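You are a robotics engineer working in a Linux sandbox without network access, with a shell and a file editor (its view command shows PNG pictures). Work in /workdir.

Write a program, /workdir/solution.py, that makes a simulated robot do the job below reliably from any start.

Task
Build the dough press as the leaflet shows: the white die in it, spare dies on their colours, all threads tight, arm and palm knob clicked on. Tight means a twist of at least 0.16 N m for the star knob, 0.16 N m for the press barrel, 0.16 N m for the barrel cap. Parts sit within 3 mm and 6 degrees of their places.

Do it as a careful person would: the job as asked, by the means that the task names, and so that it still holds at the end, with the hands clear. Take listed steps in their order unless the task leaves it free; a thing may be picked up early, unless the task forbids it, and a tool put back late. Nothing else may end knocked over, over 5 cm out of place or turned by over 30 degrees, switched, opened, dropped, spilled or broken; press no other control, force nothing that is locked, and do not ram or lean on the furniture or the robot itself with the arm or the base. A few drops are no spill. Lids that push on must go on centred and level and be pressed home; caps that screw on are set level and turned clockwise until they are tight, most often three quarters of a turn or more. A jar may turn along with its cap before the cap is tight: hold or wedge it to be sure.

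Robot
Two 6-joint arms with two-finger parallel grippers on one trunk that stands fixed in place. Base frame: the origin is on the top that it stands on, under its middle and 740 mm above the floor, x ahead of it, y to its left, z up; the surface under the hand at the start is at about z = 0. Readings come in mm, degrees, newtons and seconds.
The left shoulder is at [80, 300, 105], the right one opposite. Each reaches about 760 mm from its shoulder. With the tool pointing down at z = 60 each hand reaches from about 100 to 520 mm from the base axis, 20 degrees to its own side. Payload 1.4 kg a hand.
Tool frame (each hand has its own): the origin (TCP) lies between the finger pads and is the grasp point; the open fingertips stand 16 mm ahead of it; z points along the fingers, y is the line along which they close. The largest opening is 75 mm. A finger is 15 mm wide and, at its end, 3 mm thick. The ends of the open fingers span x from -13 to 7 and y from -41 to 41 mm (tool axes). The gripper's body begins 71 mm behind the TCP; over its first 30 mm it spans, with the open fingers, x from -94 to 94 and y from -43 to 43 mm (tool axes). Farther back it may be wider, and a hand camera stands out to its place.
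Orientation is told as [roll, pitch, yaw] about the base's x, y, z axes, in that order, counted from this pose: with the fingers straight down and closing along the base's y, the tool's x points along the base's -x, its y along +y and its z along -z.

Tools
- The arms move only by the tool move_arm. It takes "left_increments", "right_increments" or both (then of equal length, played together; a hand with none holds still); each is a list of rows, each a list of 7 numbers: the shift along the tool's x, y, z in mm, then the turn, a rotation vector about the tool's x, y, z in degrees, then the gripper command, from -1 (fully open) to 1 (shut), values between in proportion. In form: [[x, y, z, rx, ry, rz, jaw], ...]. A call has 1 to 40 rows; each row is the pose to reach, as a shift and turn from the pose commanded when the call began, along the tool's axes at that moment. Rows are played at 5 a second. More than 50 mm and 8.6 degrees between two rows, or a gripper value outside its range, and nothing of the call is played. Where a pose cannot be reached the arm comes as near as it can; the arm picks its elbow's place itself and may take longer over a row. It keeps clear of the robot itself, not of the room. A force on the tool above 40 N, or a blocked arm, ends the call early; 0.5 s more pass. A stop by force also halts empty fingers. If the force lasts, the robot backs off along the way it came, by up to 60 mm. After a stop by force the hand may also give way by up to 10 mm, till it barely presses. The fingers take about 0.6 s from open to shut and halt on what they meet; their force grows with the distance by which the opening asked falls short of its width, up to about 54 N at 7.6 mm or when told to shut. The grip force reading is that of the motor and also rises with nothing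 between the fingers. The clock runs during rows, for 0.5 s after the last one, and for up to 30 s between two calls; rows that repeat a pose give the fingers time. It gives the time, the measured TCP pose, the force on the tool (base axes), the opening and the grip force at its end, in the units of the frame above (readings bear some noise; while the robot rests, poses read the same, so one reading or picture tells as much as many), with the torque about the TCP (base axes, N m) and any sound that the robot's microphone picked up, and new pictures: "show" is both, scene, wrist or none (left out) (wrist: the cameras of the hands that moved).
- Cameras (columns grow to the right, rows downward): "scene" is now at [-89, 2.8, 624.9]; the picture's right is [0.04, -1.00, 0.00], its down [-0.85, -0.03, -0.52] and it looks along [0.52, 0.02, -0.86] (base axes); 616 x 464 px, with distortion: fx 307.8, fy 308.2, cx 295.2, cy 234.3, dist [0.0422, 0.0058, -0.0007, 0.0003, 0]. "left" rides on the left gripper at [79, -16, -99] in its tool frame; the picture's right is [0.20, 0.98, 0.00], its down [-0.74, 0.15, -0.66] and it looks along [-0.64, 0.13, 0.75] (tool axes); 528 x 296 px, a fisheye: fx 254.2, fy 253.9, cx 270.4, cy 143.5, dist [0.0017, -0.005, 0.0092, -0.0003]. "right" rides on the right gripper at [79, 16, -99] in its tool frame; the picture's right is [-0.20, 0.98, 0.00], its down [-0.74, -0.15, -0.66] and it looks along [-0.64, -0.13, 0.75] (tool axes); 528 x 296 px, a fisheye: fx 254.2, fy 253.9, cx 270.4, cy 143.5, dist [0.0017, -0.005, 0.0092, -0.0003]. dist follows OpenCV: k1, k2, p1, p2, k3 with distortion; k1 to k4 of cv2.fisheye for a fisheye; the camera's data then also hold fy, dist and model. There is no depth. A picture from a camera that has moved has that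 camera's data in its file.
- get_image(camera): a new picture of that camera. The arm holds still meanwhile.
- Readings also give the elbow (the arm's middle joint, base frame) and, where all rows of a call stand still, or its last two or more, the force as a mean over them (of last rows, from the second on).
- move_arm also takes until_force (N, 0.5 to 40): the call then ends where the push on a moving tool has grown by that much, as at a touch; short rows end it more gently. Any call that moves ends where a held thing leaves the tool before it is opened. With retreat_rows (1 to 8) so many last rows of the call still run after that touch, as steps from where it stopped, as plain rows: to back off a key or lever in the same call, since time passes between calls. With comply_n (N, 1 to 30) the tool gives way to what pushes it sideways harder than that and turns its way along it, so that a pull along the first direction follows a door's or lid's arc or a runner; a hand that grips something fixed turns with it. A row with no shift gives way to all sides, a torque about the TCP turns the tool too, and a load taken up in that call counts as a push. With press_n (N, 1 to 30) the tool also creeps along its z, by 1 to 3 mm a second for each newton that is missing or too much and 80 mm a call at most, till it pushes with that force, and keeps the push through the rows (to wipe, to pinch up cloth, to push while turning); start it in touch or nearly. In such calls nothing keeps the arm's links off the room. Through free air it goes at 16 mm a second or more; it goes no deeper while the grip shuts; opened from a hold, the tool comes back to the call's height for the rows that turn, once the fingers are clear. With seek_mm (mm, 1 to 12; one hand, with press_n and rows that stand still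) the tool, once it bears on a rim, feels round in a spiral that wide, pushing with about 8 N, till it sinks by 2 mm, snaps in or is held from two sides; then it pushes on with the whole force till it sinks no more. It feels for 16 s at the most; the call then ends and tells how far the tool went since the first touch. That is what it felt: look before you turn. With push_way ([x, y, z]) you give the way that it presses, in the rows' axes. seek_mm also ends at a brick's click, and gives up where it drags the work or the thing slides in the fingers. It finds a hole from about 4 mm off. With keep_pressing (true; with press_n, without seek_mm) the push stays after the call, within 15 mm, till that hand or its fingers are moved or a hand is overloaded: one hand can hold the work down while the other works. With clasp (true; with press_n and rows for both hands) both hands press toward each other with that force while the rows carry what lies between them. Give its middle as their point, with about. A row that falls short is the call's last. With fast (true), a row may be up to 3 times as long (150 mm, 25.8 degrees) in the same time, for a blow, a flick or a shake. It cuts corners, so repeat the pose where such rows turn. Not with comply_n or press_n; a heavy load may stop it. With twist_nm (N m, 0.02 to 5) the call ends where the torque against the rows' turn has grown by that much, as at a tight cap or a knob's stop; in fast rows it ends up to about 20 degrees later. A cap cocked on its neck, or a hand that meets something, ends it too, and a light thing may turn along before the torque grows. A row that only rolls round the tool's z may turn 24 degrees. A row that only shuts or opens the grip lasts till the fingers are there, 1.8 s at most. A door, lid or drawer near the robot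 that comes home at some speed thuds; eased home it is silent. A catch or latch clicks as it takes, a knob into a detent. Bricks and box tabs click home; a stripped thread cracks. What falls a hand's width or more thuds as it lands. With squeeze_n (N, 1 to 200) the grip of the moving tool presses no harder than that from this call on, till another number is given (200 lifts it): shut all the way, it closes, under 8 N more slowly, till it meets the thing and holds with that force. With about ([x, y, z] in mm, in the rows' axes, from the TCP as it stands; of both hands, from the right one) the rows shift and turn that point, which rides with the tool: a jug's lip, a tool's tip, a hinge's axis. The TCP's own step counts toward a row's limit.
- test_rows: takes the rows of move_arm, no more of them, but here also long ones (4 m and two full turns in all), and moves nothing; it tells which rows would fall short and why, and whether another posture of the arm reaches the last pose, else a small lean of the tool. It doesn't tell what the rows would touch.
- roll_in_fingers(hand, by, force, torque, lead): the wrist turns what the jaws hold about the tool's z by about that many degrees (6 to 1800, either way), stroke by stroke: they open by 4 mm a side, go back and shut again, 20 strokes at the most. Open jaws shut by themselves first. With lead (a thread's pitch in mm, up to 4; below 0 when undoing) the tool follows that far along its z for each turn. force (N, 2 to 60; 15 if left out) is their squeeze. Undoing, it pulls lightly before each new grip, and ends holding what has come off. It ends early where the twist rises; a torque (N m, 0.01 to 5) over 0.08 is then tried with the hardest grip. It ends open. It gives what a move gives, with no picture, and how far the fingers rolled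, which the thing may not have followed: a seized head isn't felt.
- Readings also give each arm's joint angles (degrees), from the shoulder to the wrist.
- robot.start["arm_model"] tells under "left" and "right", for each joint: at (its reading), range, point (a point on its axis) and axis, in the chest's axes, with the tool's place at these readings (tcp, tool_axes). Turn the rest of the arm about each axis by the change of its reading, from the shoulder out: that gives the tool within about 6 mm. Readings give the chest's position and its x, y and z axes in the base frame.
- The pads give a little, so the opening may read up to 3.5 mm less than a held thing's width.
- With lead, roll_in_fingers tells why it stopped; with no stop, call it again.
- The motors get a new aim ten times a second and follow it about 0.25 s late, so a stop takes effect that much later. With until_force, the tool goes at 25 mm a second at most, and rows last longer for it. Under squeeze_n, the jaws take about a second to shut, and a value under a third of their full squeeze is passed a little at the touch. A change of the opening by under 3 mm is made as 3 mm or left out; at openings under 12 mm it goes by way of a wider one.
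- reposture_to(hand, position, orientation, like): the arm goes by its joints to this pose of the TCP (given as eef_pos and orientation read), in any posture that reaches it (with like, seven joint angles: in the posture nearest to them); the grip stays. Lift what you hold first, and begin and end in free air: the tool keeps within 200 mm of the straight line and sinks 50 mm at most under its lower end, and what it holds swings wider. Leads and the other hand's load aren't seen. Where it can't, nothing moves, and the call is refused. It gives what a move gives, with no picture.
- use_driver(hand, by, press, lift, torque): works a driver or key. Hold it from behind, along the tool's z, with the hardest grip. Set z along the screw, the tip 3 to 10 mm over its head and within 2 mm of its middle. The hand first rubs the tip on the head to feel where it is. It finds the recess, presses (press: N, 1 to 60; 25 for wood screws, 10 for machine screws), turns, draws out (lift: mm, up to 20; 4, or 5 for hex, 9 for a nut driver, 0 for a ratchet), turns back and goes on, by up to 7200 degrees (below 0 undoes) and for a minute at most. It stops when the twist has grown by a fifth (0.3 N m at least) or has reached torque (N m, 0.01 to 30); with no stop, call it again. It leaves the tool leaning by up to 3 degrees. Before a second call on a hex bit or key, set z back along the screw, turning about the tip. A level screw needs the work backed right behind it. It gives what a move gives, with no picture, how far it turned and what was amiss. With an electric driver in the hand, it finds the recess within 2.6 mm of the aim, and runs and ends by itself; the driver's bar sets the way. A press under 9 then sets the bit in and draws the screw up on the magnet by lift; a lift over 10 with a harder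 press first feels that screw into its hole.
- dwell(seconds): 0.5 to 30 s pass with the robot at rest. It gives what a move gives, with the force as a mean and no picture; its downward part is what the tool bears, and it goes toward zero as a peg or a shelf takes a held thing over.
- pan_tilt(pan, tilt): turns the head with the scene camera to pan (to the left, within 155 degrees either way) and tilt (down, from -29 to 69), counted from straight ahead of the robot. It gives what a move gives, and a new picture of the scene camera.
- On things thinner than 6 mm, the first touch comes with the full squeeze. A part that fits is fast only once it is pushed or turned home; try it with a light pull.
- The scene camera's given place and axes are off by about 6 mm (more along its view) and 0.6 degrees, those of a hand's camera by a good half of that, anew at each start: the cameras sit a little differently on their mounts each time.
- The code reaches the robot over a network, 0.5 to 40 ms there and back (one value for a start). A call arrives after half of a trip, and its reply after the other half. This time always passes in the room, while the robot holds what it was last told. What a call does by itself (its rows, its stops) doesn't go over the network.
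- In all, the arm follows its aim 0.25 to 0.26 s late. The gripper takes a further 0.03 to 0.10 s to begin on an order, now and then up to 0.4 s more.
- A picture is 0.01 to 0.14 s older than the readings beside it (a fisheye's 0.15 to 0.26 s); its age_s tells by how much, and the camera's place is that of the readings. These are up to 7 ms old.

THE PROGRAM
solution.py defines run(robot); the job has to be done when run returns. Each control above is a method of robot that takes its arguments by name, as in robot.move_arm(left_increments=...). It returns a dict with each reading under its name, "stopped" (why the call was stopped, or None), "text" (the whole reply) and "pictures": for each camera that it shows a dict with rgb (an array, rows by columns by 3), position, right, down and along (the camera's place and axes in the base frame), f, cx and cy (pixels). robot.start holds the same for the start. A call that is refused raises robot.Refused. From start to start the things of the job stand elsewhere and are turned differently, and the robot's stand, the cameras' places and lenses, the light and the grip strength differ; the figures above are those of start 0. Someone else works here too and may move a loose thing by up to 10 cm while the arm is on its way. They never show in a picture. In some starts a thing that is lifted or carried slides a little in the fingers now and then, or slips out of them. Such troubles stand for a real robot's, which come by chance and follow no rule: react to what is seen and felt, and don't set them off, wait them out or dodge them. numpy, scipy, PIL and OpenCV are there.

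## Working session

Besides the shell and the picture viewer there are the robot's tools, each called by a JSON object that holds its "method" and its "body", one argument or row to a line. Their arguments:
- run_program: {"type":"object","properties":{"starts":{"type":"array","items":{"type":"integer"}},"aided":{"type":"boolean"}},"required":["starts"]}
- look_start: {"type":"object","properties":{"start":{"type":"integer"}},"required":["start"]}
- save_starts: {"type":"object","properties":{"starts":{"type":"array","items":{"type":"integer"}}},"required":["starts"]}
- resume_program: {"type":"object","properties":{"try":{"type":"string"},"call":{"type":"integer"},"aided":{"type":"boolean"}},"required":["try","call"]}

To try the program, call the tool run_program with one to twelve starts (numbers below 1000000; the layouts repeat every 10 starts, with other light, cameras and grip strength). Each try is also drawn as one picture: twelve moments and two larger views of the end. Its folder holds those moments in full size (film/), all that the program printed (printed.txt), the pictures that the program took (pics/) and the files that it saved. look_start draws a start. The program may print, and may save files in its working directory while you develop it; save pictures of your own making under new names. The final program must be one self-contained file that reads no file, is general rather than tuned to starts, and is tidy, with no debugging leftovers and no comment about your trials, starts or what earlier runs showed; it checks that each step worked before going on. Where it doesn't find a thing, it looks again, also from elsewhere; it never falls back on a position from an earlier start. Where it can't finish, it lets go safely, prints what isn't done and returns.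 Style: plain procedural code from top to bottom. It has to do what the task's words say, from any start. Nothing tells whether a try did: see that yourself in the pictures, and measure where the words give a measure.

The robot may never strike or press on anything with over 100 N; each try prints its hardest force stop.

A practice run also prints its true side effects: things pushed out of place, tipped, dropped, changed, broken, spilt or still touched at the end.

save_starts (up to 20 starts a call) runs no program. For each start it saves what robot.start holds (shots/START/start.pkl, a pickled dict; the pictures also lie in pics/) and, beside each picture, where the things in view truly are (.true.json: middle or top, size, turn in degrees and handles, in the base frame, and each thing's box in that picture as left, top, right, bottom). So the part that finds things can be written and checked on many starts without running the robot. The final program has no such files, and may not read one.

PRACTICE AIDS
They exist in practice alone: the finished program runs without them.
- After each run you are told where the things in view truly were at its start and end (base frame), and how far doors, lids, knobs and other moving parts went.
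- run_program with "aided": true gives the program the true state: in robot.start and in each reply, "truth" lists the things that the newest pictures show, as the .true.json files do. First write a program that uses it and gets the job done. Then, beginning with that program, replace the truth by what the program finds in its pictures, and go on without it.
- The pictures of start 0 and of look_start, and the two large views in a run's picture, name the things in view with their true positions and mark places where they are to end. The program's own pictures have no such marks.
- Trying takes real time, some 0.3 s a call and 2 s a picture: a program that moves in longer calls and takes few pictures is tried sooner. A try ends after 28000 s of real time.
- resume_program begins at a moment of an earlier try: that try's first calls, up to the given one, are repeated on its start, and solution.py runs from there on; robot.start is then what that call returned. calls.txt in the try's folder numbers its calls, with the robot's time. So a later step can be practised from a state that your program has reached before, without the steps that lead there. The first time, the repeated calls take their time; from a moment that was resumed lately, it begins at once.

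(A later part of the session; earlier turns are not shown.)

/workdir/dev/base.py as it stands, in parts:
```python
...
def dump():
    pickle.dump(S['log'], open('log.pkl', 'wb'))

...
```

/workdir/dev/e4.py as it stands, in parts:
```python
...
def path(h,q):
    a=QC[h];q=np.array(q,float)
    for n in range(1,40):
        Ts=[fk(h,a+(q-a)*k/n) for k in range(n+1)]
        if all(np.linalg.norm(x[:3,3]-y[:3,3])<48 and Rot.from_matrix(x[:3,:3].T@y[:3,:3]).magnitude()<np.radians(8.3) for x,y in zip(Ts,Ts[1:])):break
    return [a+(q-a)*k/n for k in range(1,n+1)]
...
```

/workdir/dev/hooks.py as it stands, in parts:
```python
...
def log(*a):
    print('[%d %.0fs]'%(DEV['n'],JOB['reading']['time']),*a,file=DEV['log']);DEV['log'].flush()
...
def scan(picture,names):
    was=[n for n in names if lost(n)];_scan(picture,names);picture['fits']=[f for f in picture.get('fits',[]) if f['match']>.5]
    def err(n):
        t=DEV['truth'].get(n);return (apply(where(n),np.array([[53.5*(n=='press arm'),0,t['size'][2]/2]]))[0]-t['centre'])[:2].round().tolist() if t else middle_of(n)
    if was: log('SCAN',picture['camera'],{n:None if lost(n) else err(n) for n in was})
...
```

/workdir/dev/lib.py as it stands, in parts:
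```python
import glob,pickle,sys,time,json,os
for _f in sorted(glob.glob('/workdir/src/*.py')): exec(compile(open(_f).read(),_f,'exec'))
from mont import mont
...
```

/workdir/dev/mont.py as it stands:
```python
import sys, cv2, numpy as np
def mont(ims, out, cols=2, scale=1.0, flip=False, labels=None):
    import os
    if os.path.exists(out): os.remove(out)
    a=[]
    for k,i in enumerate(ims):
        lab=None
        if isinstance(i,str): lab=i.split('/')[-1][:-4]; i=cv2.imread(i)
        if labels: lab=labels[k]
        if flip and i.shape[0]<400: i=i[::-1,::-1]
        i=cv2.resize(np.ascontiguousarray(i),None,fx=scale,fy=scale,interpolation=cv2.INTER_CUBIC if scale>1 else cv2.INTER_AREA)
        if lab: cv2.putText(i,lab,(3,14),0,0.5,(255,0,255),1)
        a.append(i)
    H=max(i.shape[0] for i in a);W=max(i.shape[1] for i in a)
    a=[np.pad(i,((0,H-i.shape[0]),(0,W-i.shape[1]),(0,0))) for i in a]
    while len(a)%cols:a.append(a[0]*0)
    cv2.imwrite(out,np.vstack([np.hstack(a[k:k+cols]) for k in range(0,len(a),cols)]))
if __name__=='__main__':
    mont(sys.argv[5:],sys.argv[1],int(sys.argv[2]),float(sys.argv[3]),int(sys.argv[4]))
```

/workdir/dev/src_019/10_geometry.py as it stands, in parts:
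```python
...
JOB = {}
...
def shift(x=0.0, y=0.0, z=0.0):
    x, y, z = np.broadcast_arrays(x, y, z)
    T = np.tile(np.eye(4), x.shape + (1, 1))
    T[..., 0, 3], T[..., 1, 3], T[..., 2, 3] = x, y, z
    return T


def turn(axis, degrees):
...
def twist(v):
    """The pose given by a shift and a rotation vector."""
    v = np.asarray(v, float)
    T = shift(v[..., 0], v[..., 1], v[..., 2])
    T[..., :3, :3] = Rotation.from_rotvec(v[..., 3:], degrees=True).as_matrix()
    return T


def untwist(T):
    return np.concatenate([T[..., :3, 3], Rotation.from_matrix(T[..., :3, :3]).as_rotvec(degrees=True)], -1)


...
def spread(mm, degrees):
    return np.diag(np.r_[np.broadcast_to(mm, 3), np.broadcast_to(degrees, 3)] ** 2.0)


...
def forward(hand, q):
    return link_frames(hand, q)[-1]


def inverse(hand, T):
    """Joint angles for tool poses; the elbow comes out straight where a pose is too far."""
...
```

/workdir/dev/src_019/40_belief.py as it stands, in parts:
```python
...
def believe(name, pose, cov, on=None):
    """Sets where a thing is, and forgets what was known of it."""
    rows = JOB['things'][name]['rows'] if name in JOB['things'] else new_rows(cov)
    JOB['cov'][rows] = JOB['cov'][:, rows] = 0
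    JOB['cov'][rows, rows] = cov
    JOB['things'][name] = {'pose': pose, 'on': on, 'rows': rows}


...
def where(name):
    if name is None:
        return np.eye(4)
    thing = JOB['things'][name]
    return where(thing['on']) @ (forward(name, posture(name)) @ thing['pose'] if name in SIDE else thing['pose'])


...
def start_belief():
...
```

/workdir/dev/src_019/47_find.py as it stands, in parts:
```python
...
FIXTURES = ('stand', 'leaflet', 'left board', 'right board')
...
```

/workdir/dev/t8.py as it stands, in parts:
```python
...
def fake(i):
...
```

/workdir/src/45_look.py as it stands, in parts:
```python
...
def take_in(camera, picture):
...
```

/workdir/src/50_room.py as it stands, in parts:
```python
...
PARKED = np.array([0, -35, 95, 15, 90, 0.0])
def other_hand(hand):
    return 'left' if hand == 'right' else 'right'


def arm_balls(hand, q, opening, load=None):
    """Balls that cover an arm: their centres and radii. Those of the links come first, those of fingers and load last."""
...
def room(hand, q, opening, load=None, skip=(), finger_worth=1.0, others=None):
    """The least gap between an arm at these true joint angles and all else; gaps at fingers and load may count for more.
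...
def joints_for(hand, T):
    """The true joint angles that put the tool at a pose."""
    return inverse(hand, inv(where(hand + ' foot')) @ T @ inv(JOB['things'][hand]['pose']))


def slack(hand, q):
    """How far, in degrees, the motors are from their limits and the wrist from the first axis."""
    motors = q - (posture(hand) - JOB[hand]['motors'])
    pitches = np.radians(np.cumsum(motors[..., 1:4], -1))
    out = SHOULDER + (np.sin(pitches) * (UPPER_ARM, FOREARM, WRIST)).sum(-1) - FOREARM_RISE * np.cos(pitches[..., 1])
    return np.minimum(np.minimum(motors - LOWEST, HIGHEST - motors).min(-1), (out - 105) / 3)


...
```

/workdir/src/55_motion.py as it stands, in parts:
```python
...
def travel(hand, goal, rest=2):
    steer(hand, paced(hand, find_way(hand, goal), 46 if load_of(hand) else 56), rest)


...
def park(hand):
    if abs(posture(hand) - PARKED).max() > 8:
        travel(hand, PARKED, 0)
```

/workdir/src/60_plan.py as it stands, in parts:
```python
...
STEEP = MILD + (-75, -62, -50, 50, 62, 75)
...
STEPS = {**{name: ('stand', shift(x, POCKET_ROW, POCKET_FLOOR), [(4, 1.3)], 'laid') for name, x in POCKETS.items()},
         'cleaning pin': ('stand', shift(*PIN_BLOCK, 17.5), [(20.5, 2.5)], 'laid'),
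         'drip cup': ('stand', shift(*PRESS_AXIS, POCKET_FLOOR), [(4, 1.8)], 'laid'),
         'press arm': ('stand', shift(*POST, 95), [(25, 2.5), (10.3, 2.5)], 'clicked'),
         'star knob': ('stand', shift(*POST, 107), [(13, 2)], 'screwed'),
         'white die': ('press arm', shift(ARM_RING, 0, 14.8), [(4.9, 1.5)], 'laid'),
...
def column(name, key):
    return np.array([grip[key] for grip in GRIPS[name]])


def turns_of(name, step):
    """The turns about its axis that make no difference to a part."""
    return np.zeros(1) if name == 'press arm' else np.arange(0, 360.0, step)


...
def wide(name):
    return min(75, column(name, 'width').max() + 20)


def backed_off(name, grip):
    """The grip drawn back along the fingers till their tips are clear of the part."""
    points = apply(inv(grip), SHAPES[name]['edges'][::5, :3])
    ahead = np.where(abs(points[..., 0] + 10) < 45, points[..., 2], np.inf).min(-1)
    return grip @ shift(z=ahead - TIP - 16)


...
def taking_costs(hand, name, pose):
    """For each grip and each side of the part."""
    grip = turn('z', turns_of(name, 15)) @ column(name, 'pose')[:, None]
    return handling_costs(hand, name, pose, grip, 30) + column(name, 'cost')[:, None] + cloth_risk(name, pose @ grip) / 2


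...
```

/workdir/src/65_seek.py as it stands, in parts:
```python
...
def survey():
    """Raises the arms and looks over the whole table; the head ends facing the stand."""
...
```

```bash
cd /workdir/dev; export OMP_NUM_THREADS=1; diff <(cat src_019/60_plan.py src_019/50_room.py) <(cat ../src/60_plan.py ../src/50_room.py) | head -80; cat > /tmp/p.py <<'E'
import sys;sys.path.insert(0,'/workdir/dev')
from t8 import *
for i in (0,4):
    fake(i)
    for n in STEPS:
        if n=='plunger':break
        believe(n,STEPS[n][1],spread(1,1),STEPS[n][0])
    n='plunger';h='right'
    grip = turn('z', turns_of(n, 15)) @ column(n, 'pose')[:, None]
    at=where(n)@grip;away=where(n)@backed_off(n,grip)
    P=np.stack([at,(at+away)/2,away,shift(z=30)@at],-3)
    q=joints_for(h,P);sp=slack(h,q);gap=room(h,q,wide(n),skip=(n,),finger_worth=5,others=[PARKED])
    m=np.minimum(sp.min(-1),gap.min(-1))
    for k in np.argsort(-m.ravel())[:6]:
        a,b=np.unravel_index(k,m.shape);print(STEEP[a],b*15,sp[a,b].round(),gap[a,b].round(),q[a,b,0].round())
E
python3 /tmp/p.py
```

```text
15c15
< GRIPS = {**dict.fromkeys([*POCKETS, 'white die'], grips([8.5], 11, MILD, 46)),
---
> GRIPS = {**dict.fromkeys([*POCKETS, 'white die'], grips([9], 12.5, MILD, 46) + grips([10], 11.5, MILD, 46, seating=2)),
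17,20c17,20
<          'press arm': grips([7.5], 10, MILD, 31.6, (0, 180))
<          + grips([8], 10, MILD[::2], 66, np.add.outer((0, 180), (-50, -25, 0, 25, 50)).ravel(), ARM_RING, BARRED),
<          'star knob': grips([12], 8, STEEP, 36), 'barrel': grips([45, 60], 2, STEEP + (88,), 53), 'plunger': grips([88], 4, STEEP, 9.8),
<          'barrel cap': grips([10], 9, STEEP, 60), 'palm knob': grips([23.5], 8, STEEP, 40)}
---
>          'press arm': grips([8], 11.5, MILD, 31.6, (0, 180))
>          + grips([8], 11.5, MILD[::2], 66, np.add.outer((0, 180), (-50, -25, 0, 25, 50)).ravel(), ARM_RING, BARRED),
>          'star knob': grips([14], 9.5, STEEP, 36), 'barrel': grips([45, 60], 2, STEEP + (88,), 53), 'plunger': grips([88], 4, STEEP, 9.8),
>          'barrel cap': grips([10, 12], 10, STEEP, 60), 'palm knob': grips([23.5], 8, STEEP, 40)}
58c58
<     return grip @ shift(z=ahead - 15 - 18)
---
>     return grip @ shift(z=ahead - TIP - 16)
67c67,70
<     """What it costs to pass through tool poses, the first of them at the work; rows are choices."""
---
>     """What it costs to pass through tool poses, the first of them at the work; rows are choices.
> 
>     A hand that holds its part already may go a little nearer to the limits.
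>     """
69c72
<     spare = slack(hand, q).min(-1)
---
>     spare, leeway = slack(hand, q).min(-1), 2.5 if load_of(hand) else 0
71c74
<     able = spare > 0
---
>     able = spare > -leeway
74,75c77,78
<         gap = room(hand, q, opening, skip=skip, finger_worth=5, alone=True).min(-1)
<         costs[able] = (BARRED * (gap < 0) + (np.maximum(22 - gap, 0) / 7) ** 2 + (np.maximum(10 - spare[able], 0) / 5) ** 2
---
>         gap = room(hand, q, opening, skip=skip, finger_worth=5, others=[PARKED]).min(-1)
>         costs[able] = (BARRED * (gap < -3 * leeway) + (np.maximum(22 - gap, 0) / 7) ** 2 + (np.maximum(10 - spare[able], 0) / 5) ** 2
89c92
<     tips = np.array([(x, y * wide(name) / 2, 15) for x in (-6, 6) for y in (-1, -0.7, 0, 0.7, 1)])
---
>     tips = np.array([(x, y * wide(name) / 2, TIP) for x in (-6, 6) for y in (-1, -0.7, 0, 0.7, 1)])
165c168,169
< FINGER_BALLS = [(4.7, 1.4, 13.1, 2), (-4.3, 1.4, 13.1, 2), (4, 2.2, 3, 3), (-11, 2, 3, 3), (3, 3.2, -10, 4.5),
---
> TIP = 17.0
> FINGER_BALLS = [(4.7, 1.4, TIP - 2, 2), (-4.3, 1.4, TIP - 2, 2), (4, 2.2, 3, 3), (-11, 2, 3, 3), (3, 3.2, -10, 4.5),
173c177
< FAR = 60.0
---
> FAR, ARMS_APART = 60.0, 32.0
199c203
< def room(hand, q, opening, load=None, skip=(), finger_worth=1.0, alone=False):
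---
> def room(hand, q, opening, load=None, skip=(), finger_worth=1.0, others=None):
202c206
<     An arm that works alone has the other one parked.
---
>     The other arm counts in the given postures, or else in its present one.
216,218c220,223
<     for centre, radius in zip(*arm_balls(other, PARKED if alone else posture(other), JOB[other]['opening'])):
<         if radius > 7 and abs(centre[1] - np.clip(centre[1], centres[..., 1].min(), centres[..., 1].max())) < 150:
<             gaps = np.minimum(gaps, norm(centres - centre, axis=-1) - radius - 10)
---
>     theirs, sizes = arm_balls(other, others or [posture(other)], JOB[other]['opening'])
>     for centre, radius in zip(theirs.reshape(-1, 3), np.tile(sizes, len(theirs))):
>         if radius > 7 and abs(centre[1] - np.clip(centre[1], centres[..., 1].min(), centres[..., 1].max())) < 170:
>             gaps = np.minimum(gaps, norm(centres - centre, axis=-1) - radius - ARMS_APART)
10 0 [ 1. -0. -5.  1.] [12. 26. 35. 26.] [ 23. -41. 136.  76.  95.  23.]
10 60 [ 1. -1. -5.  1.] [-3.  9. 20.  9.] [ 31. -41. 136.  76.  86. -29.]
10 345 [ 1. -1. -6.  0.] [30. 41. 56. 45.] [ 21. -41. 136.  77.  97.  36.]
0 15 [ 6. -0. -6. -1.] [ 0.  6. 19.  6.] [ 23. -30. 132.  78.  91.   8.]
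0 0 [ 5. -1. -6. -1.] [16. 22. 33. 23.] [ 18. -31. 133.  78.  91.  18.]
10 75 [ 0. -1. -7. -0.] [18. 32. 42. 31.] [ 32. -41. 136.  78.  84. -42.]
10 0 [ 4.  2. -2.  4.] [ 9. 24. 33. 25.] [ 22. -39. 137.  73.  95.  22.]
10 345 [ 3.  2. -3.  3.] [28. 41. 55. 45.] [ 21. -39. 137.  74.  97.  35.]
10 60 [ 3.  2. -3.  3.] [-4. 12. 20. 13.] [ 29. -39. 137.  74.  86. -30.]
0 15 [ 9.  2. -4.  2.] [-3.  6. 17.  6.] [ 22. -28. 133.  75.  91.   7.]
0 0 [ 8.  2. -4.  2.] [13. 23. 32. 23.] [ 18. -29. 134.  75.  91.  18.]
10 75 [ 3.  1. -4.  2.] [19. 34. 44. 34.] [ 31. -39. 137.  75.  84. -44.]
```

```bash
cd /workdir/dev; export OMP_NUM_THREADS=1; head -20 ds.py; cat >> /tmp/p.py <<'E'
    print('by tilt');
    for a in range(len(STEEP)):
        b=m[a].argmax();print(STEEP[a],b*15,sp[a,b].round(),gap[a,b].round(),q[a,b,0].round())
E
python3 /tmp/p.py | grep -A16 'by tilt' | head -17; ls -la /tmp/fake*
```

```text
from lib import *
HEAD={1:-123,2:-170,3:-46,4:73,5:12,6:79,7:45,8:-66,9:120}
def setup(r,start):
    JOB.clear();JOB.update(reading=start);start_belief();JOB['reading']=r
    for h in SIDE: JOB[h]['motors']=JOB[h]['command']=JOB[h]['seen at']=inverse(h,read_pose(h)) if abs(inverse(h,read_pose(h))-np.delete(r[h+'_joint angles'],2)).max()<5 else np.array(np.delete(r[h+'_joint angles'],2))
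def tpose(i,n,t):
    P=true_pose(n,t)
    if n=='cleaning pin':P=shift(*t['centre'][:2],8.5)
    if n=='barrel' and t.get('tilt',0)>45:P=shift(*t['centre'])@turn('z',HEAD[i])@turn('y',93)@shift(z=-42.5)
    return P
LT={}
def lt(i):
    if i not in LT:
        T=layout_truth(i);T.update(truths({'truth':json.load(open(f'../shots/{i}/pics/000_scene.true.json'))['things']}));LT[i]=T
    return LT[i]
def starts():
    for s in [*range(20),*range(100,120)]:
        r=pickle.load(open(f'../shots/{s}/start.pkl','rb'))
        for c in ('scene','left','right'):
            yield s,c,r,r,r['pictures'][c],truths({'truth':json.load(open(f'../shots/{s}/pics/000_{c}.true.json'))['things']})
by tilt
-40 285 [ -2.  -8. -13. -10.] [-6.  8. 27. -1.] [-38. -12. 139.  85.  67.  30.]
-30 300 [ -1.  -7. -12.  -9.] [10. 26. 44. 19.] [-24. -16. 135.  85.  73.  33.]
-20 330 [  0.  -5. -11.  -7.] [37. 47. 52. 48.] [ -3. -16. 130.  83.  82.  26.]
-10 15 [ 3. -3. -9. -4.] [ 1. 10. 21. 10.] [ 21. -20. 129.  80.  90.   7.]
0 15 [ 6. -0. -6. -1.] [ 0.  6. 19.  6.] [ 23. -30. 132.  78.  91.   8.]
10 0 [ 1. -0. -5.  1.] [12. 26. 35. 26.] [ 23. -41. 136.  76.  95.  23.]
20 75 [ -7.  -8. -10.  -7.] [20. 29. 35. 35.] [ 18. -47. 137.  78.  74. -55.]
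30 345 [-12. -14. -17. -12.] [ 7. 16. 11. 31.] [ 54. -52. 140.  81. 119.  66.]
40 90 [-11. -19. -26. -18.] [-20.  -6.   2.  -0.] [ -21.  -37.  138.   95.   54. -117.]
-75 300 [ -7. -10. -14. -14.] [-8.  5. 12.  4.] [-33.  28. 134.  90.  64.   8.]
-62 285 [ -3.  -7. -12. -11.] [ -3.  11.  24. -10.] [-44.  11. 140.  86.  63.  16.]
-50 285 [ -2.  -7. -12. -11.] [-3.  8. 25. -5.] [-41.  -2. 140.  86.  65.  23.]
50 330 [-22. -31. -38. -26.] [-38. -25. -15. -17.] [ 91. -31. 142. 102. 131. 134.]
62 90 [-43. -48. -51. -43.] [-40. -23. -12. -28.] [ -46.  -16.  142.  106.   52. -155.]
75 90 [-57. -58. -60. -57.] [-48. -25. -10. -36.] [ -52.   -1.  144.  107.   54. -169.]
10 0 [ 4.  2. -2.  4.] [ 9. 24. 33. 25.] [ 22. -39. 137.  73.  95.  22.]
-rw-r--r-- 1 agent agent 1183924 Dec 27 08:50 /tmp/fake0.pkl
-rw-r--r-- 1 agent agent 1184744 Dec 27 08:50 /tmp/fake1.pkl
-rw-r--r-- 1 agent agent 1185830 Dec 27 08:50 /tmp/fake2.pkl
-rw-r--r-- 1 agent agent 1185584 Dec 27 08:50 /tmp/fake3.pkl
-rw-r--r-- 1 agent agent 1176657 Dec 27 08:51 /tmp/fake4.pkl
-rw-r--r-- 1 agent agent 1180967 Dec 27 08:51 /tmp/fake5.pkl
-rw-r--r-- 1 agent agent 1187354 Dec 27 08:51 /tmp/fake6.pkl
-rw-r--r-- 1 agent agent 1183958 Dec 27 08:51 /tmp/fake7.pkl
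-rw-r--r-- 1 agent agent 1185159 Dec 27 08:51 /tmp/fake8.pkl
-rw-r--r-- 1 agent agent 1186345 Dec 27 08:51 /tmp/fake9.pkl
```

```bash
cd /workdir/runs; for s in 200 201; do echo == $s; grep -n -B3 TROUBLE 019_start$s/log.txt | cut -c1-420 | head -24; done
```

```text
== 200
64-[26 59s] << line_up red die left 240.0
65-[26 59s] >> feel_in red die left 240.0 4 1.3
66-[27 61s]    move l 6 {'fast': False} [192.  193.   45.3] e [ 54. -20. 139.  61.  92. -78.] F [1.0, -0.3, 2.8] [0.07, 0.1, 0.07] op 44.0 left hand out of reach, approached as far as the arm can: row 2 (row 2: the arm would meet the other arm; short by 4.0 mm and 0.0 degrees)
67:[27 61s] TROUBLE ('red die',) the left arm stopped: a pose was out of reach
68-[27 61s] >> withdraw left
69:[28 61s] TROUBLE ('left',) it found no way there; nothing moved
--
73-[30 62s] << withdraw right 
74-[30 62s] >> survey
75-[31 65s]    move l 17 {'fast': True} [191.4 192.8  45.2] e [ 55. -20. 139.  61.  92. -78.] F [1.7, 1.2, -1.6] [-0.01, 0.06, 0.0] op 44.0 left hand out of reach, approached as far as the arm can: row 1 (row 1: the arm would meet the other arm; short by 20.0 mm and 3.0 degrees)
76:[31 65s] TROUBLE () the left arm stopped: a pose was out of reach
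--
79-[31 65s] >> line_up red die left
80-[32 66s]    repo l 0  [191.5 192.9  45.1] e [ 54. -20. 139.  61.  91. -78.] F [0.6, 0.5, -1.3] [0.0, 0.01, 0.02] op 44.0 
81-[33 67s]    move l 9 {'fast': True} [191.6 192.9  45.2] e [ 55. -20. 139.  61.  92. -78.] F [1.2, 0.8, -0.4] [-0.02, 0.03, -0.01] op 44.0 left hand out of reach, approached as far as the arm can: row 1 (row 1: the arm would meet the other arm; short by 10.0 mm and 5.0 degrees)
82:[33 67s] TROUBLE ('red die',) the left arm stopped: a pose was out of reach
--
126-[55 111s]    move l 18 {'fast': True} [189.4 193.2  47.1] e [ 65. -20. 141.  61. 101. -77.] F [1.0, 0.7, 2.9] [0.07, -0.03, 0.03] op 44.3 
127-[55 111s] >> watch right . . left camera
128-[56 115s]    move r 18 {'fast': True} [186.6  18.5 127. ] e [ 61. -12. 120.  29.  71. -11.] F [1.7, 1.0, 2.9] [-0.12, 0.04, -0.08] op 75.0 right hand out of reach, approached as far as the arm can: row 14 (row 14: the arm would meet the other arm; short by 14.0 mm and 3.0 degrees)
129:[56 115s] TROUBLE ('red die',) the right arm stopped: a pose was out of reach
130-[56 115s] >> withdraw left
131-[57 116s]    move l 1 {'fast': False} [189.6 194.3  46.9] e [ 65. -21. 141.  61. 101. -77.] F [0.5, 0.7, 2.3] [0.05, -0.02, 0.1] op 44.3 left hand out of reach, approached as far as the arm can: row 1 (row 1: the arm would meet the other arm; short by 6.0 mm and 1.0 degrees)
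132:[57 116s] TROUBLE ('left',) the left arm stopped: a pose was out of reach
== 201
121-[52 100s]    move l 18 {'fast': True} [190.2 104.   50.5] e [ 61.   2. 120.  59.  91. -30.] F [1.1, -0.1, 2.3] [0.01, 0.08, 0.07] op 44.2 
122-[52 100s] >> watch right . . left camera
123-[53 103s]    move r 16 {'fast': True} [218.5 -81.8 103.7] e [ 57. -31. 140.  26.  92.  -2.] F [20.3, -16.3, 3.1] [1.79, 1.94, -0.31] op 72.5 right hand out of reach, approached as far as the arm can: row 12 (row 12: the arm would meet the other arm; short by 5.0 mm and 1.0 degrees) / the left forearm leant on something, up to 22 N
124:[53 103s] TROUBLE ('yellow die',) the right arm stopped: a pose was out of reach
--
145-[63 127s]    move l 18 {'fast': True} [189.9 105.5  49.6] e [ 64.  -2. 123.  58.  91. -57.] F [1.3, -0.2, 2.3] [-0.01, -0.09, 0.07] op 44.2 
146-[63 127s] >> watch right . . left camera
147-[64 131s]    move r 16 {'fast': True} [145.9 -44.5  98.6] e [ 67. -30. 140.  26.  79.  -6.] F [1.6, -0.3, 4.3] [-0.09, 0.06, -0.08] op 74.9 right hand out of reach, approached as far as the arm can: row 13 (row 13: the arm would meet the other arm; short by 4.0 mm and 1.0 degrees)
148:[64 131s] TROUBLE ('yellow die',) the right arm stopped: a pose was out of reach
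149-[64 131s] >> withdraw left
150-[65 132s]    move l 1 {'fast': False} [191.3 106.4  49.7] e [ 64.  -2. 124.  58.  91. -57.] F [0.8, 0.8, 1.5] [-0.01, -0.06, 0.06] op 44.2 left hand out of reach, approached as far as the arm can: row 1 (row 1: the arm would meet the other arm; short by 9.0 mm and 2.0 degrees)
151:[65 132s] TROUBLE ('left',) the left arm stopped: a pose was out of reach
--
157-[68 134s] >> survey
158-[69 136s]    repo l 0  [191.2 106.5  49.3] e [ 64.  -2. 124.  58.  91. -57.] F [-0.1, -1.1, -0.5] [-0.03, -0.03, -0.01] op 44.2 
159-[70 137s]    move l 16 {'fast': True} [191.3 106.6  49.4] e [ 64.  -2. 124.  58.  91. -57.] F [0.0, 0.5, 0.2] [-0.02, -0.03, 0.05] op 44.2 left hand out of reach, approached as far as the arm can: row 1 (row 1: the arm would meet the other arm; short by 32.0 mm and 9.0 degrees)
160:[70 137s] TROUBLE () the left arm stopped: a pose was out of reach
--
162-[70 137s] >> set_down yellow die left .
163-[71 139s]    repo l 0  [191.2 106.6  49.5] e [ 64.  -2. 124.  58.  91. -57.] F [1.1, 0.7, -1.0] [0.01, -0.03, 0.03] op 44.2 
164-[72 140s]    move l 23 {'fast': True} [191.2 106.6  49.5] e [ 64.  -2. 124.  58.  91. -57.] F [0.4, -0.7, -0.4] [0.02, -0.01, -0.01] op 44.2 left hand out of reach, approached as far as the arm can: row 1 (row 1: the arm would meet the other arm; short by 34.0 mm and 7.0 degrees)
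165:[72 140s] TROUBLE ('left',) the left arm stopped: a pose was out of reach
--
229-[99 180s]    move l 20 {'fast': True} [186.8  41.9  50.2] e [ 62.  15. 105.  61.  91.   6.] F [0.7, 0.9, 2.7] [-0.01, -0.05, -0.06] op 44.2 
```

```bash
cd /workdir/dev; export OMP_NUM_THREADS=1; sed -i "s/n='plunger';h='right'/n='plunger';h='left'/" /tmp/p.py; python3 /tmp/p.py | grep -A15 'by tilt' | grep -v -- '^-'
```

```text
by tilt
0 285 [-14. -16. -18. -16.] [-15.  -8.   4.  -7.] [81. 68. 14. 97. 90.  6.]
10 255 [-13. -13. -13. -13.] [-3. 11. 24. 10.] [ 82.  66.  14.  90.  87. -23.]
20 225 [-13. -13. -13. -13.] [-0. 19. 39. 15.] [ 80.  65.  14.  88.  74. -54.]
30 225 [-13. -13. -13. -13.] [12. 34. 44. 27.] [ 77.  65.  14.  83.  65. -54.]
40 210 [-13. -13. -13. -13.] [16. 52. 56. 38.] [ 74.  66.  14.  88.  52. -72.]
50 210 [-13. -13. -13. -13.] [-5. 49. 43. -3.] [ 71.  68.  14.  85.  42. -73.]
62 195 [-23. -27. -30. -26.] [24. 30. 25. 31.] [  68.   72.   14.  106.   29. -105.]
75 210 [  1.  -3. -13.  -8.] [-37.  21.  12. -21.] [ 66.  62.  36.  62.  16. -70.]
by tilt
0 285 [-13. -16. -18. -16.] [-15.  -7.   3.  -7.] [80. 69. 14. 97. 90.  5.]
10 240 [-13. -13. -13. -13.] [-5.  9. 24.  7.] [ 81.  67.  14.  91.  84. -38.]
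20 225 [-13. -13. -13. -13.] [ 2. 20. 39. 15.] [ 79.  66.  14.  88.  74. -55.]
30 210 [-13. -13. -13. -13.] [19. 39. 59. 33.] [ 76.  66.  14.  90.  62. -72.]
40 210 [-13. -13. -13. -13.] [34. 55. 60. 46.] [ 73.  67.  14.  88.  51. -74.]
50 210 [-13. -13. -13. -13.] [36. 53. 60. 26.] [ 70.  68.  14.  85.  41. -75.]
62 210 [-13. -13. -13. -13.] [11. 27. 34.  1.] [ 67.  71.  14.  82.  29. -75.]
75 210 [  1. -13. -13. -13.] [ 4. 14. 16.  3.] [ 65.  65.  32.  65.  16. -73.]
```

```bash
cd /workdir/dev; export OMP_NUM_THREADS=1; head -12 lib.py; mkdir -p /tmp/old/dev; cp -r src_019 /tmp/old/src; cp *.py /tmp/old/dev/; sed -i 's#/workdir/src#/tmp/old/src#' /tmp/old/dev/lib.py; ln -s /workdir/shots /tmp/old/shots; ln -s /workdir/runs /tmp/old/runs; cd /tmp/old/dev; python3 t8.py 04
```

```text
import glob,pickle,sys,time,json,os
for _f in sorted(glob.glob('/workdir/src/*.py')): exec(compile(open(_f).read(),_f,'exec'))
from mont import mont
np.set_printoptions(precision=2,suppress=True,linewidth=200)
TRUE={'dough press stand':'stand','dough press leaflet':'leaflet','die board':'left board','press parts board':'right board','steel drip cup':'drip cup','press plunger':'plunger','press barrel':'barrel',**{c+' press die':c+' die' for c in('red','yellow','green','blue','white')}}
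def truths(r): return {TRUE.get(t['name'],t['name']):t for t in r.get('truth',[])}
def true_pose(n,t):
    R=turn('z',t['yaw']+(90 if n=='leaflet' else 0));c=t['centre']
    if n in('stand','leaflet','left board','right board'): return shift(c[0],c[1],0)@R
    return shift(*c)@R@shift(-53.5*(n=='press arm'),0,-t['size'][2]/2)
def load(run):
    L=pickle.load(open(glob.glob(f'/workdir/runs/{run}*/log.pkl')[0],'rb'));out=[];last=None
0 red:L0/0/2 yellow:L0/0/1 green:L0/0/1 blue:L0/1/2 pin:L10/0/0 cup:L0/0/0 arm:R0r/3>L20/7/1 star:R30/1/2 white:L10/1N/0 barrel:L20/0/2 plunger:L40/0/0 cap:R40/8/0 palm:L40/0/0 5s
4 red:L10/0/3 yellow:L0/0/1 green:L-10/4N/3 blue:L0/0/1 pin:L10/0/0 cup:L0/0/0 arm:R30/9/1 star:R30/1/2 white:L10/0/1 barrel:L-40/4>L30/0/0 plunger:L40/0/0 cap:L30/2/2 palm:R40/0/0 7s
```

```bash
cd /workdir/dev; export OMP_NUM_THREADS=1; cat > /tmp/p2.py <<'E'
import sys;sys.path.insert(0,sys.argv[1])
from t8 import *
for i in (0,4):
    fake(i)
    for n in STEPS:
        if n=='plunger':break
        believe(n,STEPS[n][1],spread(1,1),STEPS[n][0])
    n='plunger';h='left'
    c=taking_costs(h,n,where(n));print(c.min(1).round())
    grip = turn('z', turns_of(n, 15)) @ column(n, 'pose')[:, None]
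    a,b=8,c[8].argmin()
    at=where(n)@grip;away=where(n)@backed_off(n,grip)
    P=np.stack([at,(at+away)/2,away,shift(z=30)@at],-3)
    q=joints_for(h,P);sp=slack(h,q)
    for a in (8,12,13):
      for b in range(24):
        if sp[a,b].min()>-3:
          try: gap=room(h,q[a,b],wide(n),skip=(n,),finger_worth=5,others=[PARKED])
          except TypeError: gap=room(h,q[a,b],wide(n),skip=(n,),finger_worth=5,alone=True)
          print(STEEP[a],b*15,sp[a,b].round(),gap.round(),q[a,b,0].round())
E
python3 /tmp/p2.py /workdir/dev; cd /tmp/old/dev;  python3 /tmp/p2.py /tmp/old/dev
```

```text
[1003. 1001. 1001. 1000. 1000. 1000. 1001. 1001. 1003. 1009. 1006. 1004. 1004. 1006. 1009.]
40 240 [19. 20. 20.  5.] [-63.  10.  34. -60.] [ 76.  49.  46.  54.  64. -37.]
40 255 [31. 34. 35. 22.] [-78. -12.  41. -71.] [ 78.  43.  58.  42.  73. -22.]
40 270 [37. 40. 42. 29.] [-85. -33.  21. -75.] [80. 40. 63. 37. 84. -8.]
40 285 [37. 40. 42. 29.] [-85. -51.   2. -70.] [82. 40. 63. 36. 95.  5.]
40 300 [33. 36. 37. 24.] [-96. -66. -21. -66.] [ 84.  42.  59.  40. 106.  19.]
40 315 [23. 24. 24. 11.] [-137.  -86.  -59.  -78.] [ 86.  48.  49.  51. 116.  34.]
50 225 [19. 18. 17.  6.] [-48.  36.  43. -44.] [ 72.  51.  45.  55.  47. -52.]
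50 240 [40. 41. 40. 33.] [-66.  15.  59. -61.] [ 74.  40.  66.  33.  57. -34.]
50 255 [49. 50. 51. 45.] [-77.  -7.  58. -72.] [ 76.  34.  77.  22.  69. -20.]
50 270 [46. 46. 47. 46.] [-81. -29.  36. -74.] [79. 32. 82. 16. 82. -7.]
50 285 [42. 42. 42. 42.] [-83. -49.  12. -69.] [83. 32. 83. 15. 96.  4.]
50 300 [39. 38. 37. 39.] [-93. -65. -24. -65.] [ 86.  34.  79.  20. 110.  17.]
50 315 [37. 35. 33. 36.] [-142.  -88.  -66.  -87.] [ 88.  39.  69.  30. 122.  31.]
50 330 [25. 25. 24. 15.] [-197. -160. -141. -133.] [ 90.  48.  51.  49. 132.  48.]
62 225 [22. 20. 19. 22.] [-53.  33.  60. -44.] [ 69.  44.  65.  33.  37. -47.]
62 240 [34. 32. 31. 34.] [-71.  17.  32. -60.] [ 71.  34.  84.  10.  49. -29.]
62 255 [49. 47. 46. 49.] [-81.  -5.  32. -70.] [ 75.  29.  94.  -2.  64. -16.]
62 270 [46. 47. 47. 46.] [-83. -27.  32. -72.] [79. 26. 99. -8. 80. -6.]
62 285 [42. 42. 41. 42.] [-80. -48.  13. -71.] [ 83.  26. 100.  -8.  97.   3.]
62 300 [38. 37. 35. 38.] [-88. -65. -30. -65.] [ 87.  28.  96.  -4. 114.  13.]
62 315 [34. 32. 31. 34.] [-145.  -91.  -72.  -89.] [ 91.  33.  87.   6. 129.  25.]
62 330 [23. 21. 20. 23.] [-214. -157. -137. -150.] [ 93.  41.  70.  27. 142.  42.]
[1003. 1001. 1001. 1000. 1000. 1000. 1001. 1001. 1003. 1009. 1006. 1004. 1004. 1006. 1009.]
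40 240 [21. 22. 22.  9.] [-30.  41.  37. -34.] [ 75.  49.  48.  52.  63. -38.]
40 255 [33. 36. 37. 25.] [-46.  20.  45. -44.] [ 77.  43.  60.  40.  72. -23.]
40 270 [39. 42. 44. 31.] [-55.  -1.  24. -47.] [79. 40. 65. 35. 83. -9.]
40 285 [39. 43. 43. 32.] [-60. -19.   4. -41.] [81. 40. 66. 34. 94.  4.]
40 300 [36. 38. 40. 28.] [-83. -35. -13. -38.] [ 84.  42.  62.  38. 105.  18.]
40 315 [26. 28. 28. 16.] [-135.  -69.  -42.  -56.] [ 85.  47.  52.  47. 115.  33.]
50 225 [20. 20. 18.  8.] [ -8.  58.  51. -20.] [ 71.  51.  47.  54.  47. -53.]
50 240 [41. 40. 39. 35.] [-24.  48.  60. -37.] [ 73.  40.  68.  32.  56. -35.]
50 255 [50. 51. 51. 46.] [-36.  26.  60. -46.] [ 75.  35.  78.  20.  68. -21.]
50 270 [47. 47. 48. 47.] [-44.   4.  39. -48.] [78. 32. 83. 14. 81. -8.]
50 285 [43. 43. 43. 43.] [-50. -16.  14. -41.] [82. 32. 84. 13. 95.  4.]
50 300 [40. 39. 38. 40.] [-75. -34. -10. -39.] [ 85.  34.  80.  18. 109.  16.]
50 315 [38. 36. 34. 38.] [-138.  -75.  -45.  -66.] [ 87.  38.  72.  28. 121.  30.]
50 330 [29. 29. 29. 20.] [-195. -139. -128. -106.] [ 89.  47.  55.  45. 132.  47.]
62 225 [21. 20. 19. 21.] [-13.  32.  42. -21.] [ 68.  45.  65.  33.  36. -48.]
62 240 [33. 31. 30. 33.] [-30.  31.  41. -37.] [ 70.  35.  84.   9.  48. -29.]
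62 255 [48. 46. 45. 48.] [-39.  29.  41. -46.] [ 74.  30.  95.  -3.  63. -16.]
62 270 [47. 48. 49. 47.] [-40.   7.  50. -47.] [ 78.  27. 100.  -9.  79.  -6.]
62 285 [43. 43. 42. 43.] [-43. -13.  29. -40.] [ 82.  27. 101. -10.  96.   3.]
62 300 [39. 38. 36. 39.] [-64. -33.  -6. -39.] [ 86.  29.  97.  -6. 113.  12.]
62 315 [35. 33. 32. 35.] [-137.  -77.  -48.  -82.] [ 90.  33.  89.   4. 129.  24.]
62 330 [23. 22. 21. 23.] [-208. -161. -125. -139.] [ 92.  41.  73.  23. 142.  41.]
[1003. 1001. 1001. 1000. 1000. 1000. 1001. 1001.    3. 1009. 1006. 1004.    4.    8.   10.]
40 240 [19. 20. 20.  5.] [38. 60. 56. 49.] [ 76.  49.  46.  54.  64. -37.]
40 255 [31. 34. 35. 22.] [22. 43. 60. 31.] [ 78.  43.  58.  42.  73. -22.]
40 270 [37. 40. 42. 29.] [ 7. 24. 43. 16.] [80. 40. 63. 37. 84. -8.]
40 285 [37. 40. 42. 29.] [-5.  7. 24.  5.] [82. 40. 63. 36. 95.  5.]
40 300 [33. 36. 37. 24.] [-20.  -5.   8.  -8.] [ 84.  42.  59.  40. 106.  19.]
40 315 [23. 24. 24. 11.] [-31. -21. -15. -15.] [ 86.  48.  49.  51. 116.  34.]
50 225 [19. 18. 17.  6.] [40. 60. 60. 57.] [ 72.  51.  45.  55.  47. -52.]
50 240 [40. 41. 40. 33.] [39. 55. 60. 57.] [ 74.  40.  66.  33.  57. -34.]
50 255 [49. 50. 51. 45.] [36. 54. 60. 45.] [ 76.  34.  77.  22.  69. -20.]
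50 270 [46. 46. 47. 46.] [19. 38. 58. 27.] [79. 32. 82. 16. 82. -7.]
50 285 [42. 42. 42. 42.] [ 2. 16. 34. 10.] [83. 32. 83. 15. 96.  4.]
50 300 [39. 38. 37. 39.] [-15.  -4.  10.  -5.] [ 86.  34.  79.  20. 110.  17.]
50 315 [37. 35. 33. 36.] [-35. -21. -13. -21.] [ 88.  39.  69.  30. 122.  31.]
50 330 [25. 25. 24. 15.] [-87. -50. -41. -23.] [ 90.  48.  51.  49. 132.  48.]
62 225 [22. 20. 19. 22.] [22. 33. 60. 42.] [ 69.  44.  65.  33.  37. -47.]
62 240 [34. 32. 31. 34.] [12. 22. 32. 42.] [ 71.  34.  84.  10.  49. -29.]
62 255 [49. 47. 46. 49.] [11. 21. 32. 41.] [ 75.  29.  94.  -2.  64. -16.]
62 270 [46. 47. 47. 46.] [11. 21. 32. 40.] [79. 26. 99. -8. 80. -6.]
62 285 [42. 42. 41. 42.] [12. 30. 47. 18.] [ 83.  26. 100.  -8.  97.   3.]
62 300 [38. 37. 35. 38.] [-8.  4. 18. -2.] [ 87.  28.  96.  -4. 114.  13.]
62 315 [34. 32. 31. 34.] [-35. -21. -12. -21.] [ 91.  33.  87.   6. 129.  25.]
62 330 [23. 21. 20. 23.] [-104.  -47.  -39.  -40.] [ 93.  41.  70.  27. 142.  42.]
[1003. 1001. 1001. 1000. 1000. 1000. 1001. 1001.    3. 1009. 1006. 1004.    4.    6.   10.]
40 240 [21. 22. 22.  9.] [39. 60. 59. 53.] [ 75.  49.  48.  52.  63. -38.]
40 255 [33. 36. 37. 25.] [22. 46. 60. 35.] [ 77.  43.  60.  40.  72. -23.]
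40 270 [39. 42. 44. 31.] [ 7. 28. 46. 19.] [79. 40. 65. 35. 83. -9.]
40 285 [39. 43. 43. 32.] [-6. 11. 26.  8.] [81. 40. 66. 34. 94.  4.]
40 300 [36. 38. 40. 28.] [-19.  -0.   9.  -2.] [ 84.  42.  62.  38. 105.  18.]
40 315 [26. 28. 28. 16.] [-31. -17. -12. -10.] [ 85.  47.  52.  47. 115.  33.]
50 225 [20. 20. 18.  8.] [49. 60. 60. 60.] [ 71.  51.  47.  54.  47. -53.]
50 240 [41. 40. 39. 35.] [49. 60. 60. 60.] [ 73.  40.  68.  32.  56. -35.]
50 255 [50. 51. 51. 46.] [37. 60. 60. 50.] [ 75.  35.  78.  20.  68. -21.]
50 270 [47. 47. 48. 47.] [19. 42. 60. 30.] [78. 32. 83. 14. 81. -8.]
50 285 [43. 43. 43. 43.] [ 1. 21. 36. 13.] [82. 32. 84. 13. 95.  4.]
50 300 [40. 39. 38. 40.] [-14.   1.  12.  -1.] [ 85.  34.  80.  18. 109.  16.]
50 315 [38. 36. 34. 38.] [-34. -19. -10. -16.] [ 87.  38.  72.  28. 121.  30.]
50 330 [29. 29. 29. 20.] [-85. -36. -36. -21.] [ 89.  47.  55.  45. 132.  47.]
62 225 [21. 20. 19. 21.] [22. 32. 42. 52.] [ 68.  45.  65.  33.  36. -48.]
62 240 [33. 31. 30. 33.] [21. 31. 41. 51.] [ 70.  35.  84.   9.  48. -29.]
62 255 [48. 46. 45. 48.] [21. 31. 41. 51.] [ 74.  30.  95.  -3.  63. -16.]
62 270 [47. 48. 49. 47.] [21. 33. 50. 45.] [ 78.  27. 100.  -9.  79.  -6.]
62 285 [43. 43. 42. 43.] [12. 32. 51. 22.] [ 82.  27. 101. -10.  96.   3.]
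62 300 [39. 38. 36. 39.] [-9.  9. 21.  1.] [ 86.  29.  97.  -6. 113.  12.]
62 315 [35. 33. 32. 35.] [-31. -15.  -9. -20.] [ 90.  33.  89.   4. 129.  24.]
62 330 [23. 22. 21. 23.] [-98. -51. -36. -35.] [ 92.  41.  73.  23. 142.  41.]
```

```bash
cd /workdir/dev; cat build.py; cat x5.py | head -30; cat ed.py
```

```text
"""build.py final | build.py exp.py [snapshot.pkl]"""
import glob,sys,base64,zlib,pickle
s=''.join(open(f).read() for f in sorted(glob.glob('/workdir/src/*.py'))).rstrip()+'\n'
if sys.argv[1]!='final':
    s+=open('/workdir/dev/hooks.py').read()
    if len(sys.argv)>2:
        b=base64.b64encode(zlib.compress(open(sys.argv[2],'rb').read())).decode()
        s+=f"import base64,zlib\ndef restore(robot):\n    JOB.update(pickle.loads(zlib.decompress(base64.b64decode('{b}'))),robot=robot,reading=robot.start);DEV['n']={int(sys.argv[2][-7:-4])}\n"
    s+=open(sys.argv[1]).read()
open('/workdir/solution.py','w').write(s);compile(s,'solution.py','exec');print(len(s.split('\n')),'lines')
def cloth_pose(x,y,z,closing=None):
    a,t=(v.ravel() for v in np.meshgrid(np.arange(0,360,15),MILD))
    T=shift(x,y,z)@turn('z',a)@turn('y',-t)@DOWN@shift(z=-15)
    GRIPS['towel']={'width':40}
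    c=strain_of('left','towel',np.stack([T,shift(z=60)@T,shift(z=170)@T],1))+(t/25)**2
    say('pose',a[c.argmin()],t[c.argmin()],c.min());return T[c.argmin()]
@guarded
def run(robot):
    cheat(robot);act('pan_tilt',pan=30,tilt=50);look('scene');calib('left')
    six='blue die' in DEV['truth'] and DEV['truth']['blue die']['centre'][1]>550
    x,y=(520,430) if six else (565,515)
    T=cloth_pose(x,y,5);JOB['left']['opening']=55.
    travel('left',joints_for('left',shift(z=70)@T),3);look('left')
    glide('left',T,6);look('left');say(where('left')[:3,3]-T[:3,3])
    say('width',set_jaws('left',0,20));look('left')
    glide('left',shift(z=60)@T);look('left');look('scene')
    glide('left',shift(60,20,60)@T);look('left');look('scene')
    glide('left',shift(60,20,35)@T);set_jaws('left',55);glide('left',shift(60,20,110)@T);look('left');park('left');look('scene')
    say(seen('white die'),seen('green die'))
    T=cloth_pose(590,490,10);JOB['left']['opening']=60.
    travel('left',joints_for('left',shift(z=90)@T),3);look('left')
    glide('left',T,6);say(where('left')[:3,3]-T[:3,3]);say('width',set_jaws('left',0,20));look('left')
    glide('left',shift(z=170)@T);look('scene');say(seen('white die'),seen('green die'))
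    glide('left',shift(z=30)@T);set_jaws('left',55);glide('left',shift(z=120)@T);park('left');look('scene')
def sub(p,a,b,n=1):
    p='/workdir/src/'+p;s=open(p).read();assert s.count(a)>=1,(p,a);assert n==0 or s.count(a)==n,(p,a,s.count(a));open(p,'w').write(s.replace(a,b))
```

```bash
cd /workdir/dev; cat > x6.py <<'E'
import re
def gap2(hand,q,op=30):
    a,ra=arm_balls(hand,q,op);b,rb=arm_balls(other_hand(hand),JOB[other_hand(hand)]['motors'],75)
    return (norm(a[...,:,None,:]-b,axis=-1)-ra[:,None]-rb)
@guarded
def run(robot):
    JOB.update(robot=robot, reading=robot.start)
    start_belief()
    picture = take_in('scene', robot.start['pictures']['scene'])
    for names in (FIXTURES[:1], FIXTURES): scan(picture, names)
    survey()
    rng=np.random.default_rng(0);out=[]
    JOB['left']['opening']=30.
    for qr,ql in ((PARKED,(60,10,80,30,90,0)),((45,-30,120,26,90,0),(10,-10,95,35,90,0)),((20,0,85,50,70,40),(25,-10,95,35,90,0))):
        park('left');travel('right',np.array(qr,float));travel('left',np.array(ql,float))
        T0=forward('left',JOB['left']['command']);n=0
        for _ in range(30000):
            q=np.array([rng.uniform(20,110),rng.uniform(-30,60),rng.uniform(40,145),rng.uniform(-10,80),rng.uniform(45,135),rng.uniform(-100,100)])
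            g=gap2('left',q).min()
            if not -25<g<-5: continue
            P=T0@twist(np.linspace(0,1,200)[1:,None]*untwist(inv(T0)@forward('left',q)))
            Q=inverse('left',P)
            if slack('left',Q).min()<3 or P[:,2,3].min()<30: continue
            G=gap2('left',Q);gs=G.min((1,2));k0=np.argmax(gs<75)
            idx=np.unique(np.linspace(max(k0,1),198,38).astype(int))
            rows=np.c_[untwist(inv(T0)@P[idx]),np.full(len(idx),.2)]
            try: r=robot.test_rows(left_increments=rows.tolist())
            except robot.Refused as e: log('refused',str(e)[:200]);continue
            t=r['text'];out.append((qr,JOB['right']['motors'],Q[idx],t));n+=1
            if n<3: log(t)
            if n>=45: break
    pickle.dump(out,open('out.pkl','wb'))
E
python3 build.py x6.py
```

```text
1982 lines
```

{"method": "run_program", "body": {
  "starts": [0]
}}

```text
start 0: the program ran to its end; ended at 45 s after 149 calls; force stops 0; side effects: none; picture: runs/020_start0/film.png
truly, at the start (base frame, mm): dough press stand middle [238.0, 96.0, 60.0], turned -88.0 degrees; green press die middle [331.0, 491.0, 14.0], turned -66.0 degrees; white press die middle [462.0, 448.0, 6.0], turned -173.0 degrees; red press die middle [363.0, 167.0, 6.0], turned -2.0 degrees; blue press die middle [377.0, 312.0, 14.0], turned 180.0 degrees; yellow press die middle [260.0, 379.0, 14.0], turned -180.0 degrees; steel drip cup middle [180.0, 439.0, 25.0], turned -180.0 degrees; cleaning pin middle [183.0, 297.0, 39.0], turned -180.0 degrees; press plunger middle [151.0, -258.0, 66.0], turned -74.0 degrees; press arm middle [333.0, -152.0, 18.0], turned -86.0 degrees; star knob middle [426.0, -310.0, 10.0], turned 154.0 degrees; press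 barrel middle [245.0, -115.0, 51.0], turned -176.0 degrees; barrel cap middle [194.0, -407.0, 8.0], turned 175.0 degrees; palm knob middle [170.0, -137.0, 25.0], turned -160.0 degrees; die board middle [260.0, 379.0, 15.0], turned -90.0 degrees; dough press leaflet middle [530.0, 125.0, 133.0], turned -90.0 degrees
truly, at the end (base frame, mm): dough press stand middle [238.0, 96.0, 60.0], turned -88.0 degrees; green press die middle [331.0, 491.0, 14.0], turned -66.0 degrees; white press die middle [462.0, 448.0, 6.0], turned -173.0 degrees; red press die middle [363.0, 167.0, 6.0], turned -2.0 degrees; blue press die middle [377.0, 312.0, 14.0], turned 180.0 degrees; yellow press die middle [260.0, 379.0, 14.0], turned -180.0 degrees; steel drip cup middle [180.0, 439.0, 25.0], turned -180.0 degrees; cleaning pin middle [183.0, 297.0, 39.0], turned -180.0 degrees; press plunger middle [151.0, -258.0, 66.0], turned -74.0 degrees; press arm middle [333.0, -152.0, 18.0], turned -86.0 degrees; star knob middle [426.0, -310.0, 10.0], turned 154.0 degrees; press barrel middle [245.0, -115.0, 51.0], turned -176.0 degrees; barrel cap middle [194.0, -407.0, 8.0], turned 175.0 degrees; palm knob middle [170.0, -137.0, 25.0], turned -160.0 degrees; dough press leaflet middle [530.0, 125.0, 133.0], turned -90.0 degrees; press parts board middle [256.0, -195.0, 4.0], turned -86.0 degrees
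[14] real 115 s, sim 43 s, cpu 15 s
```

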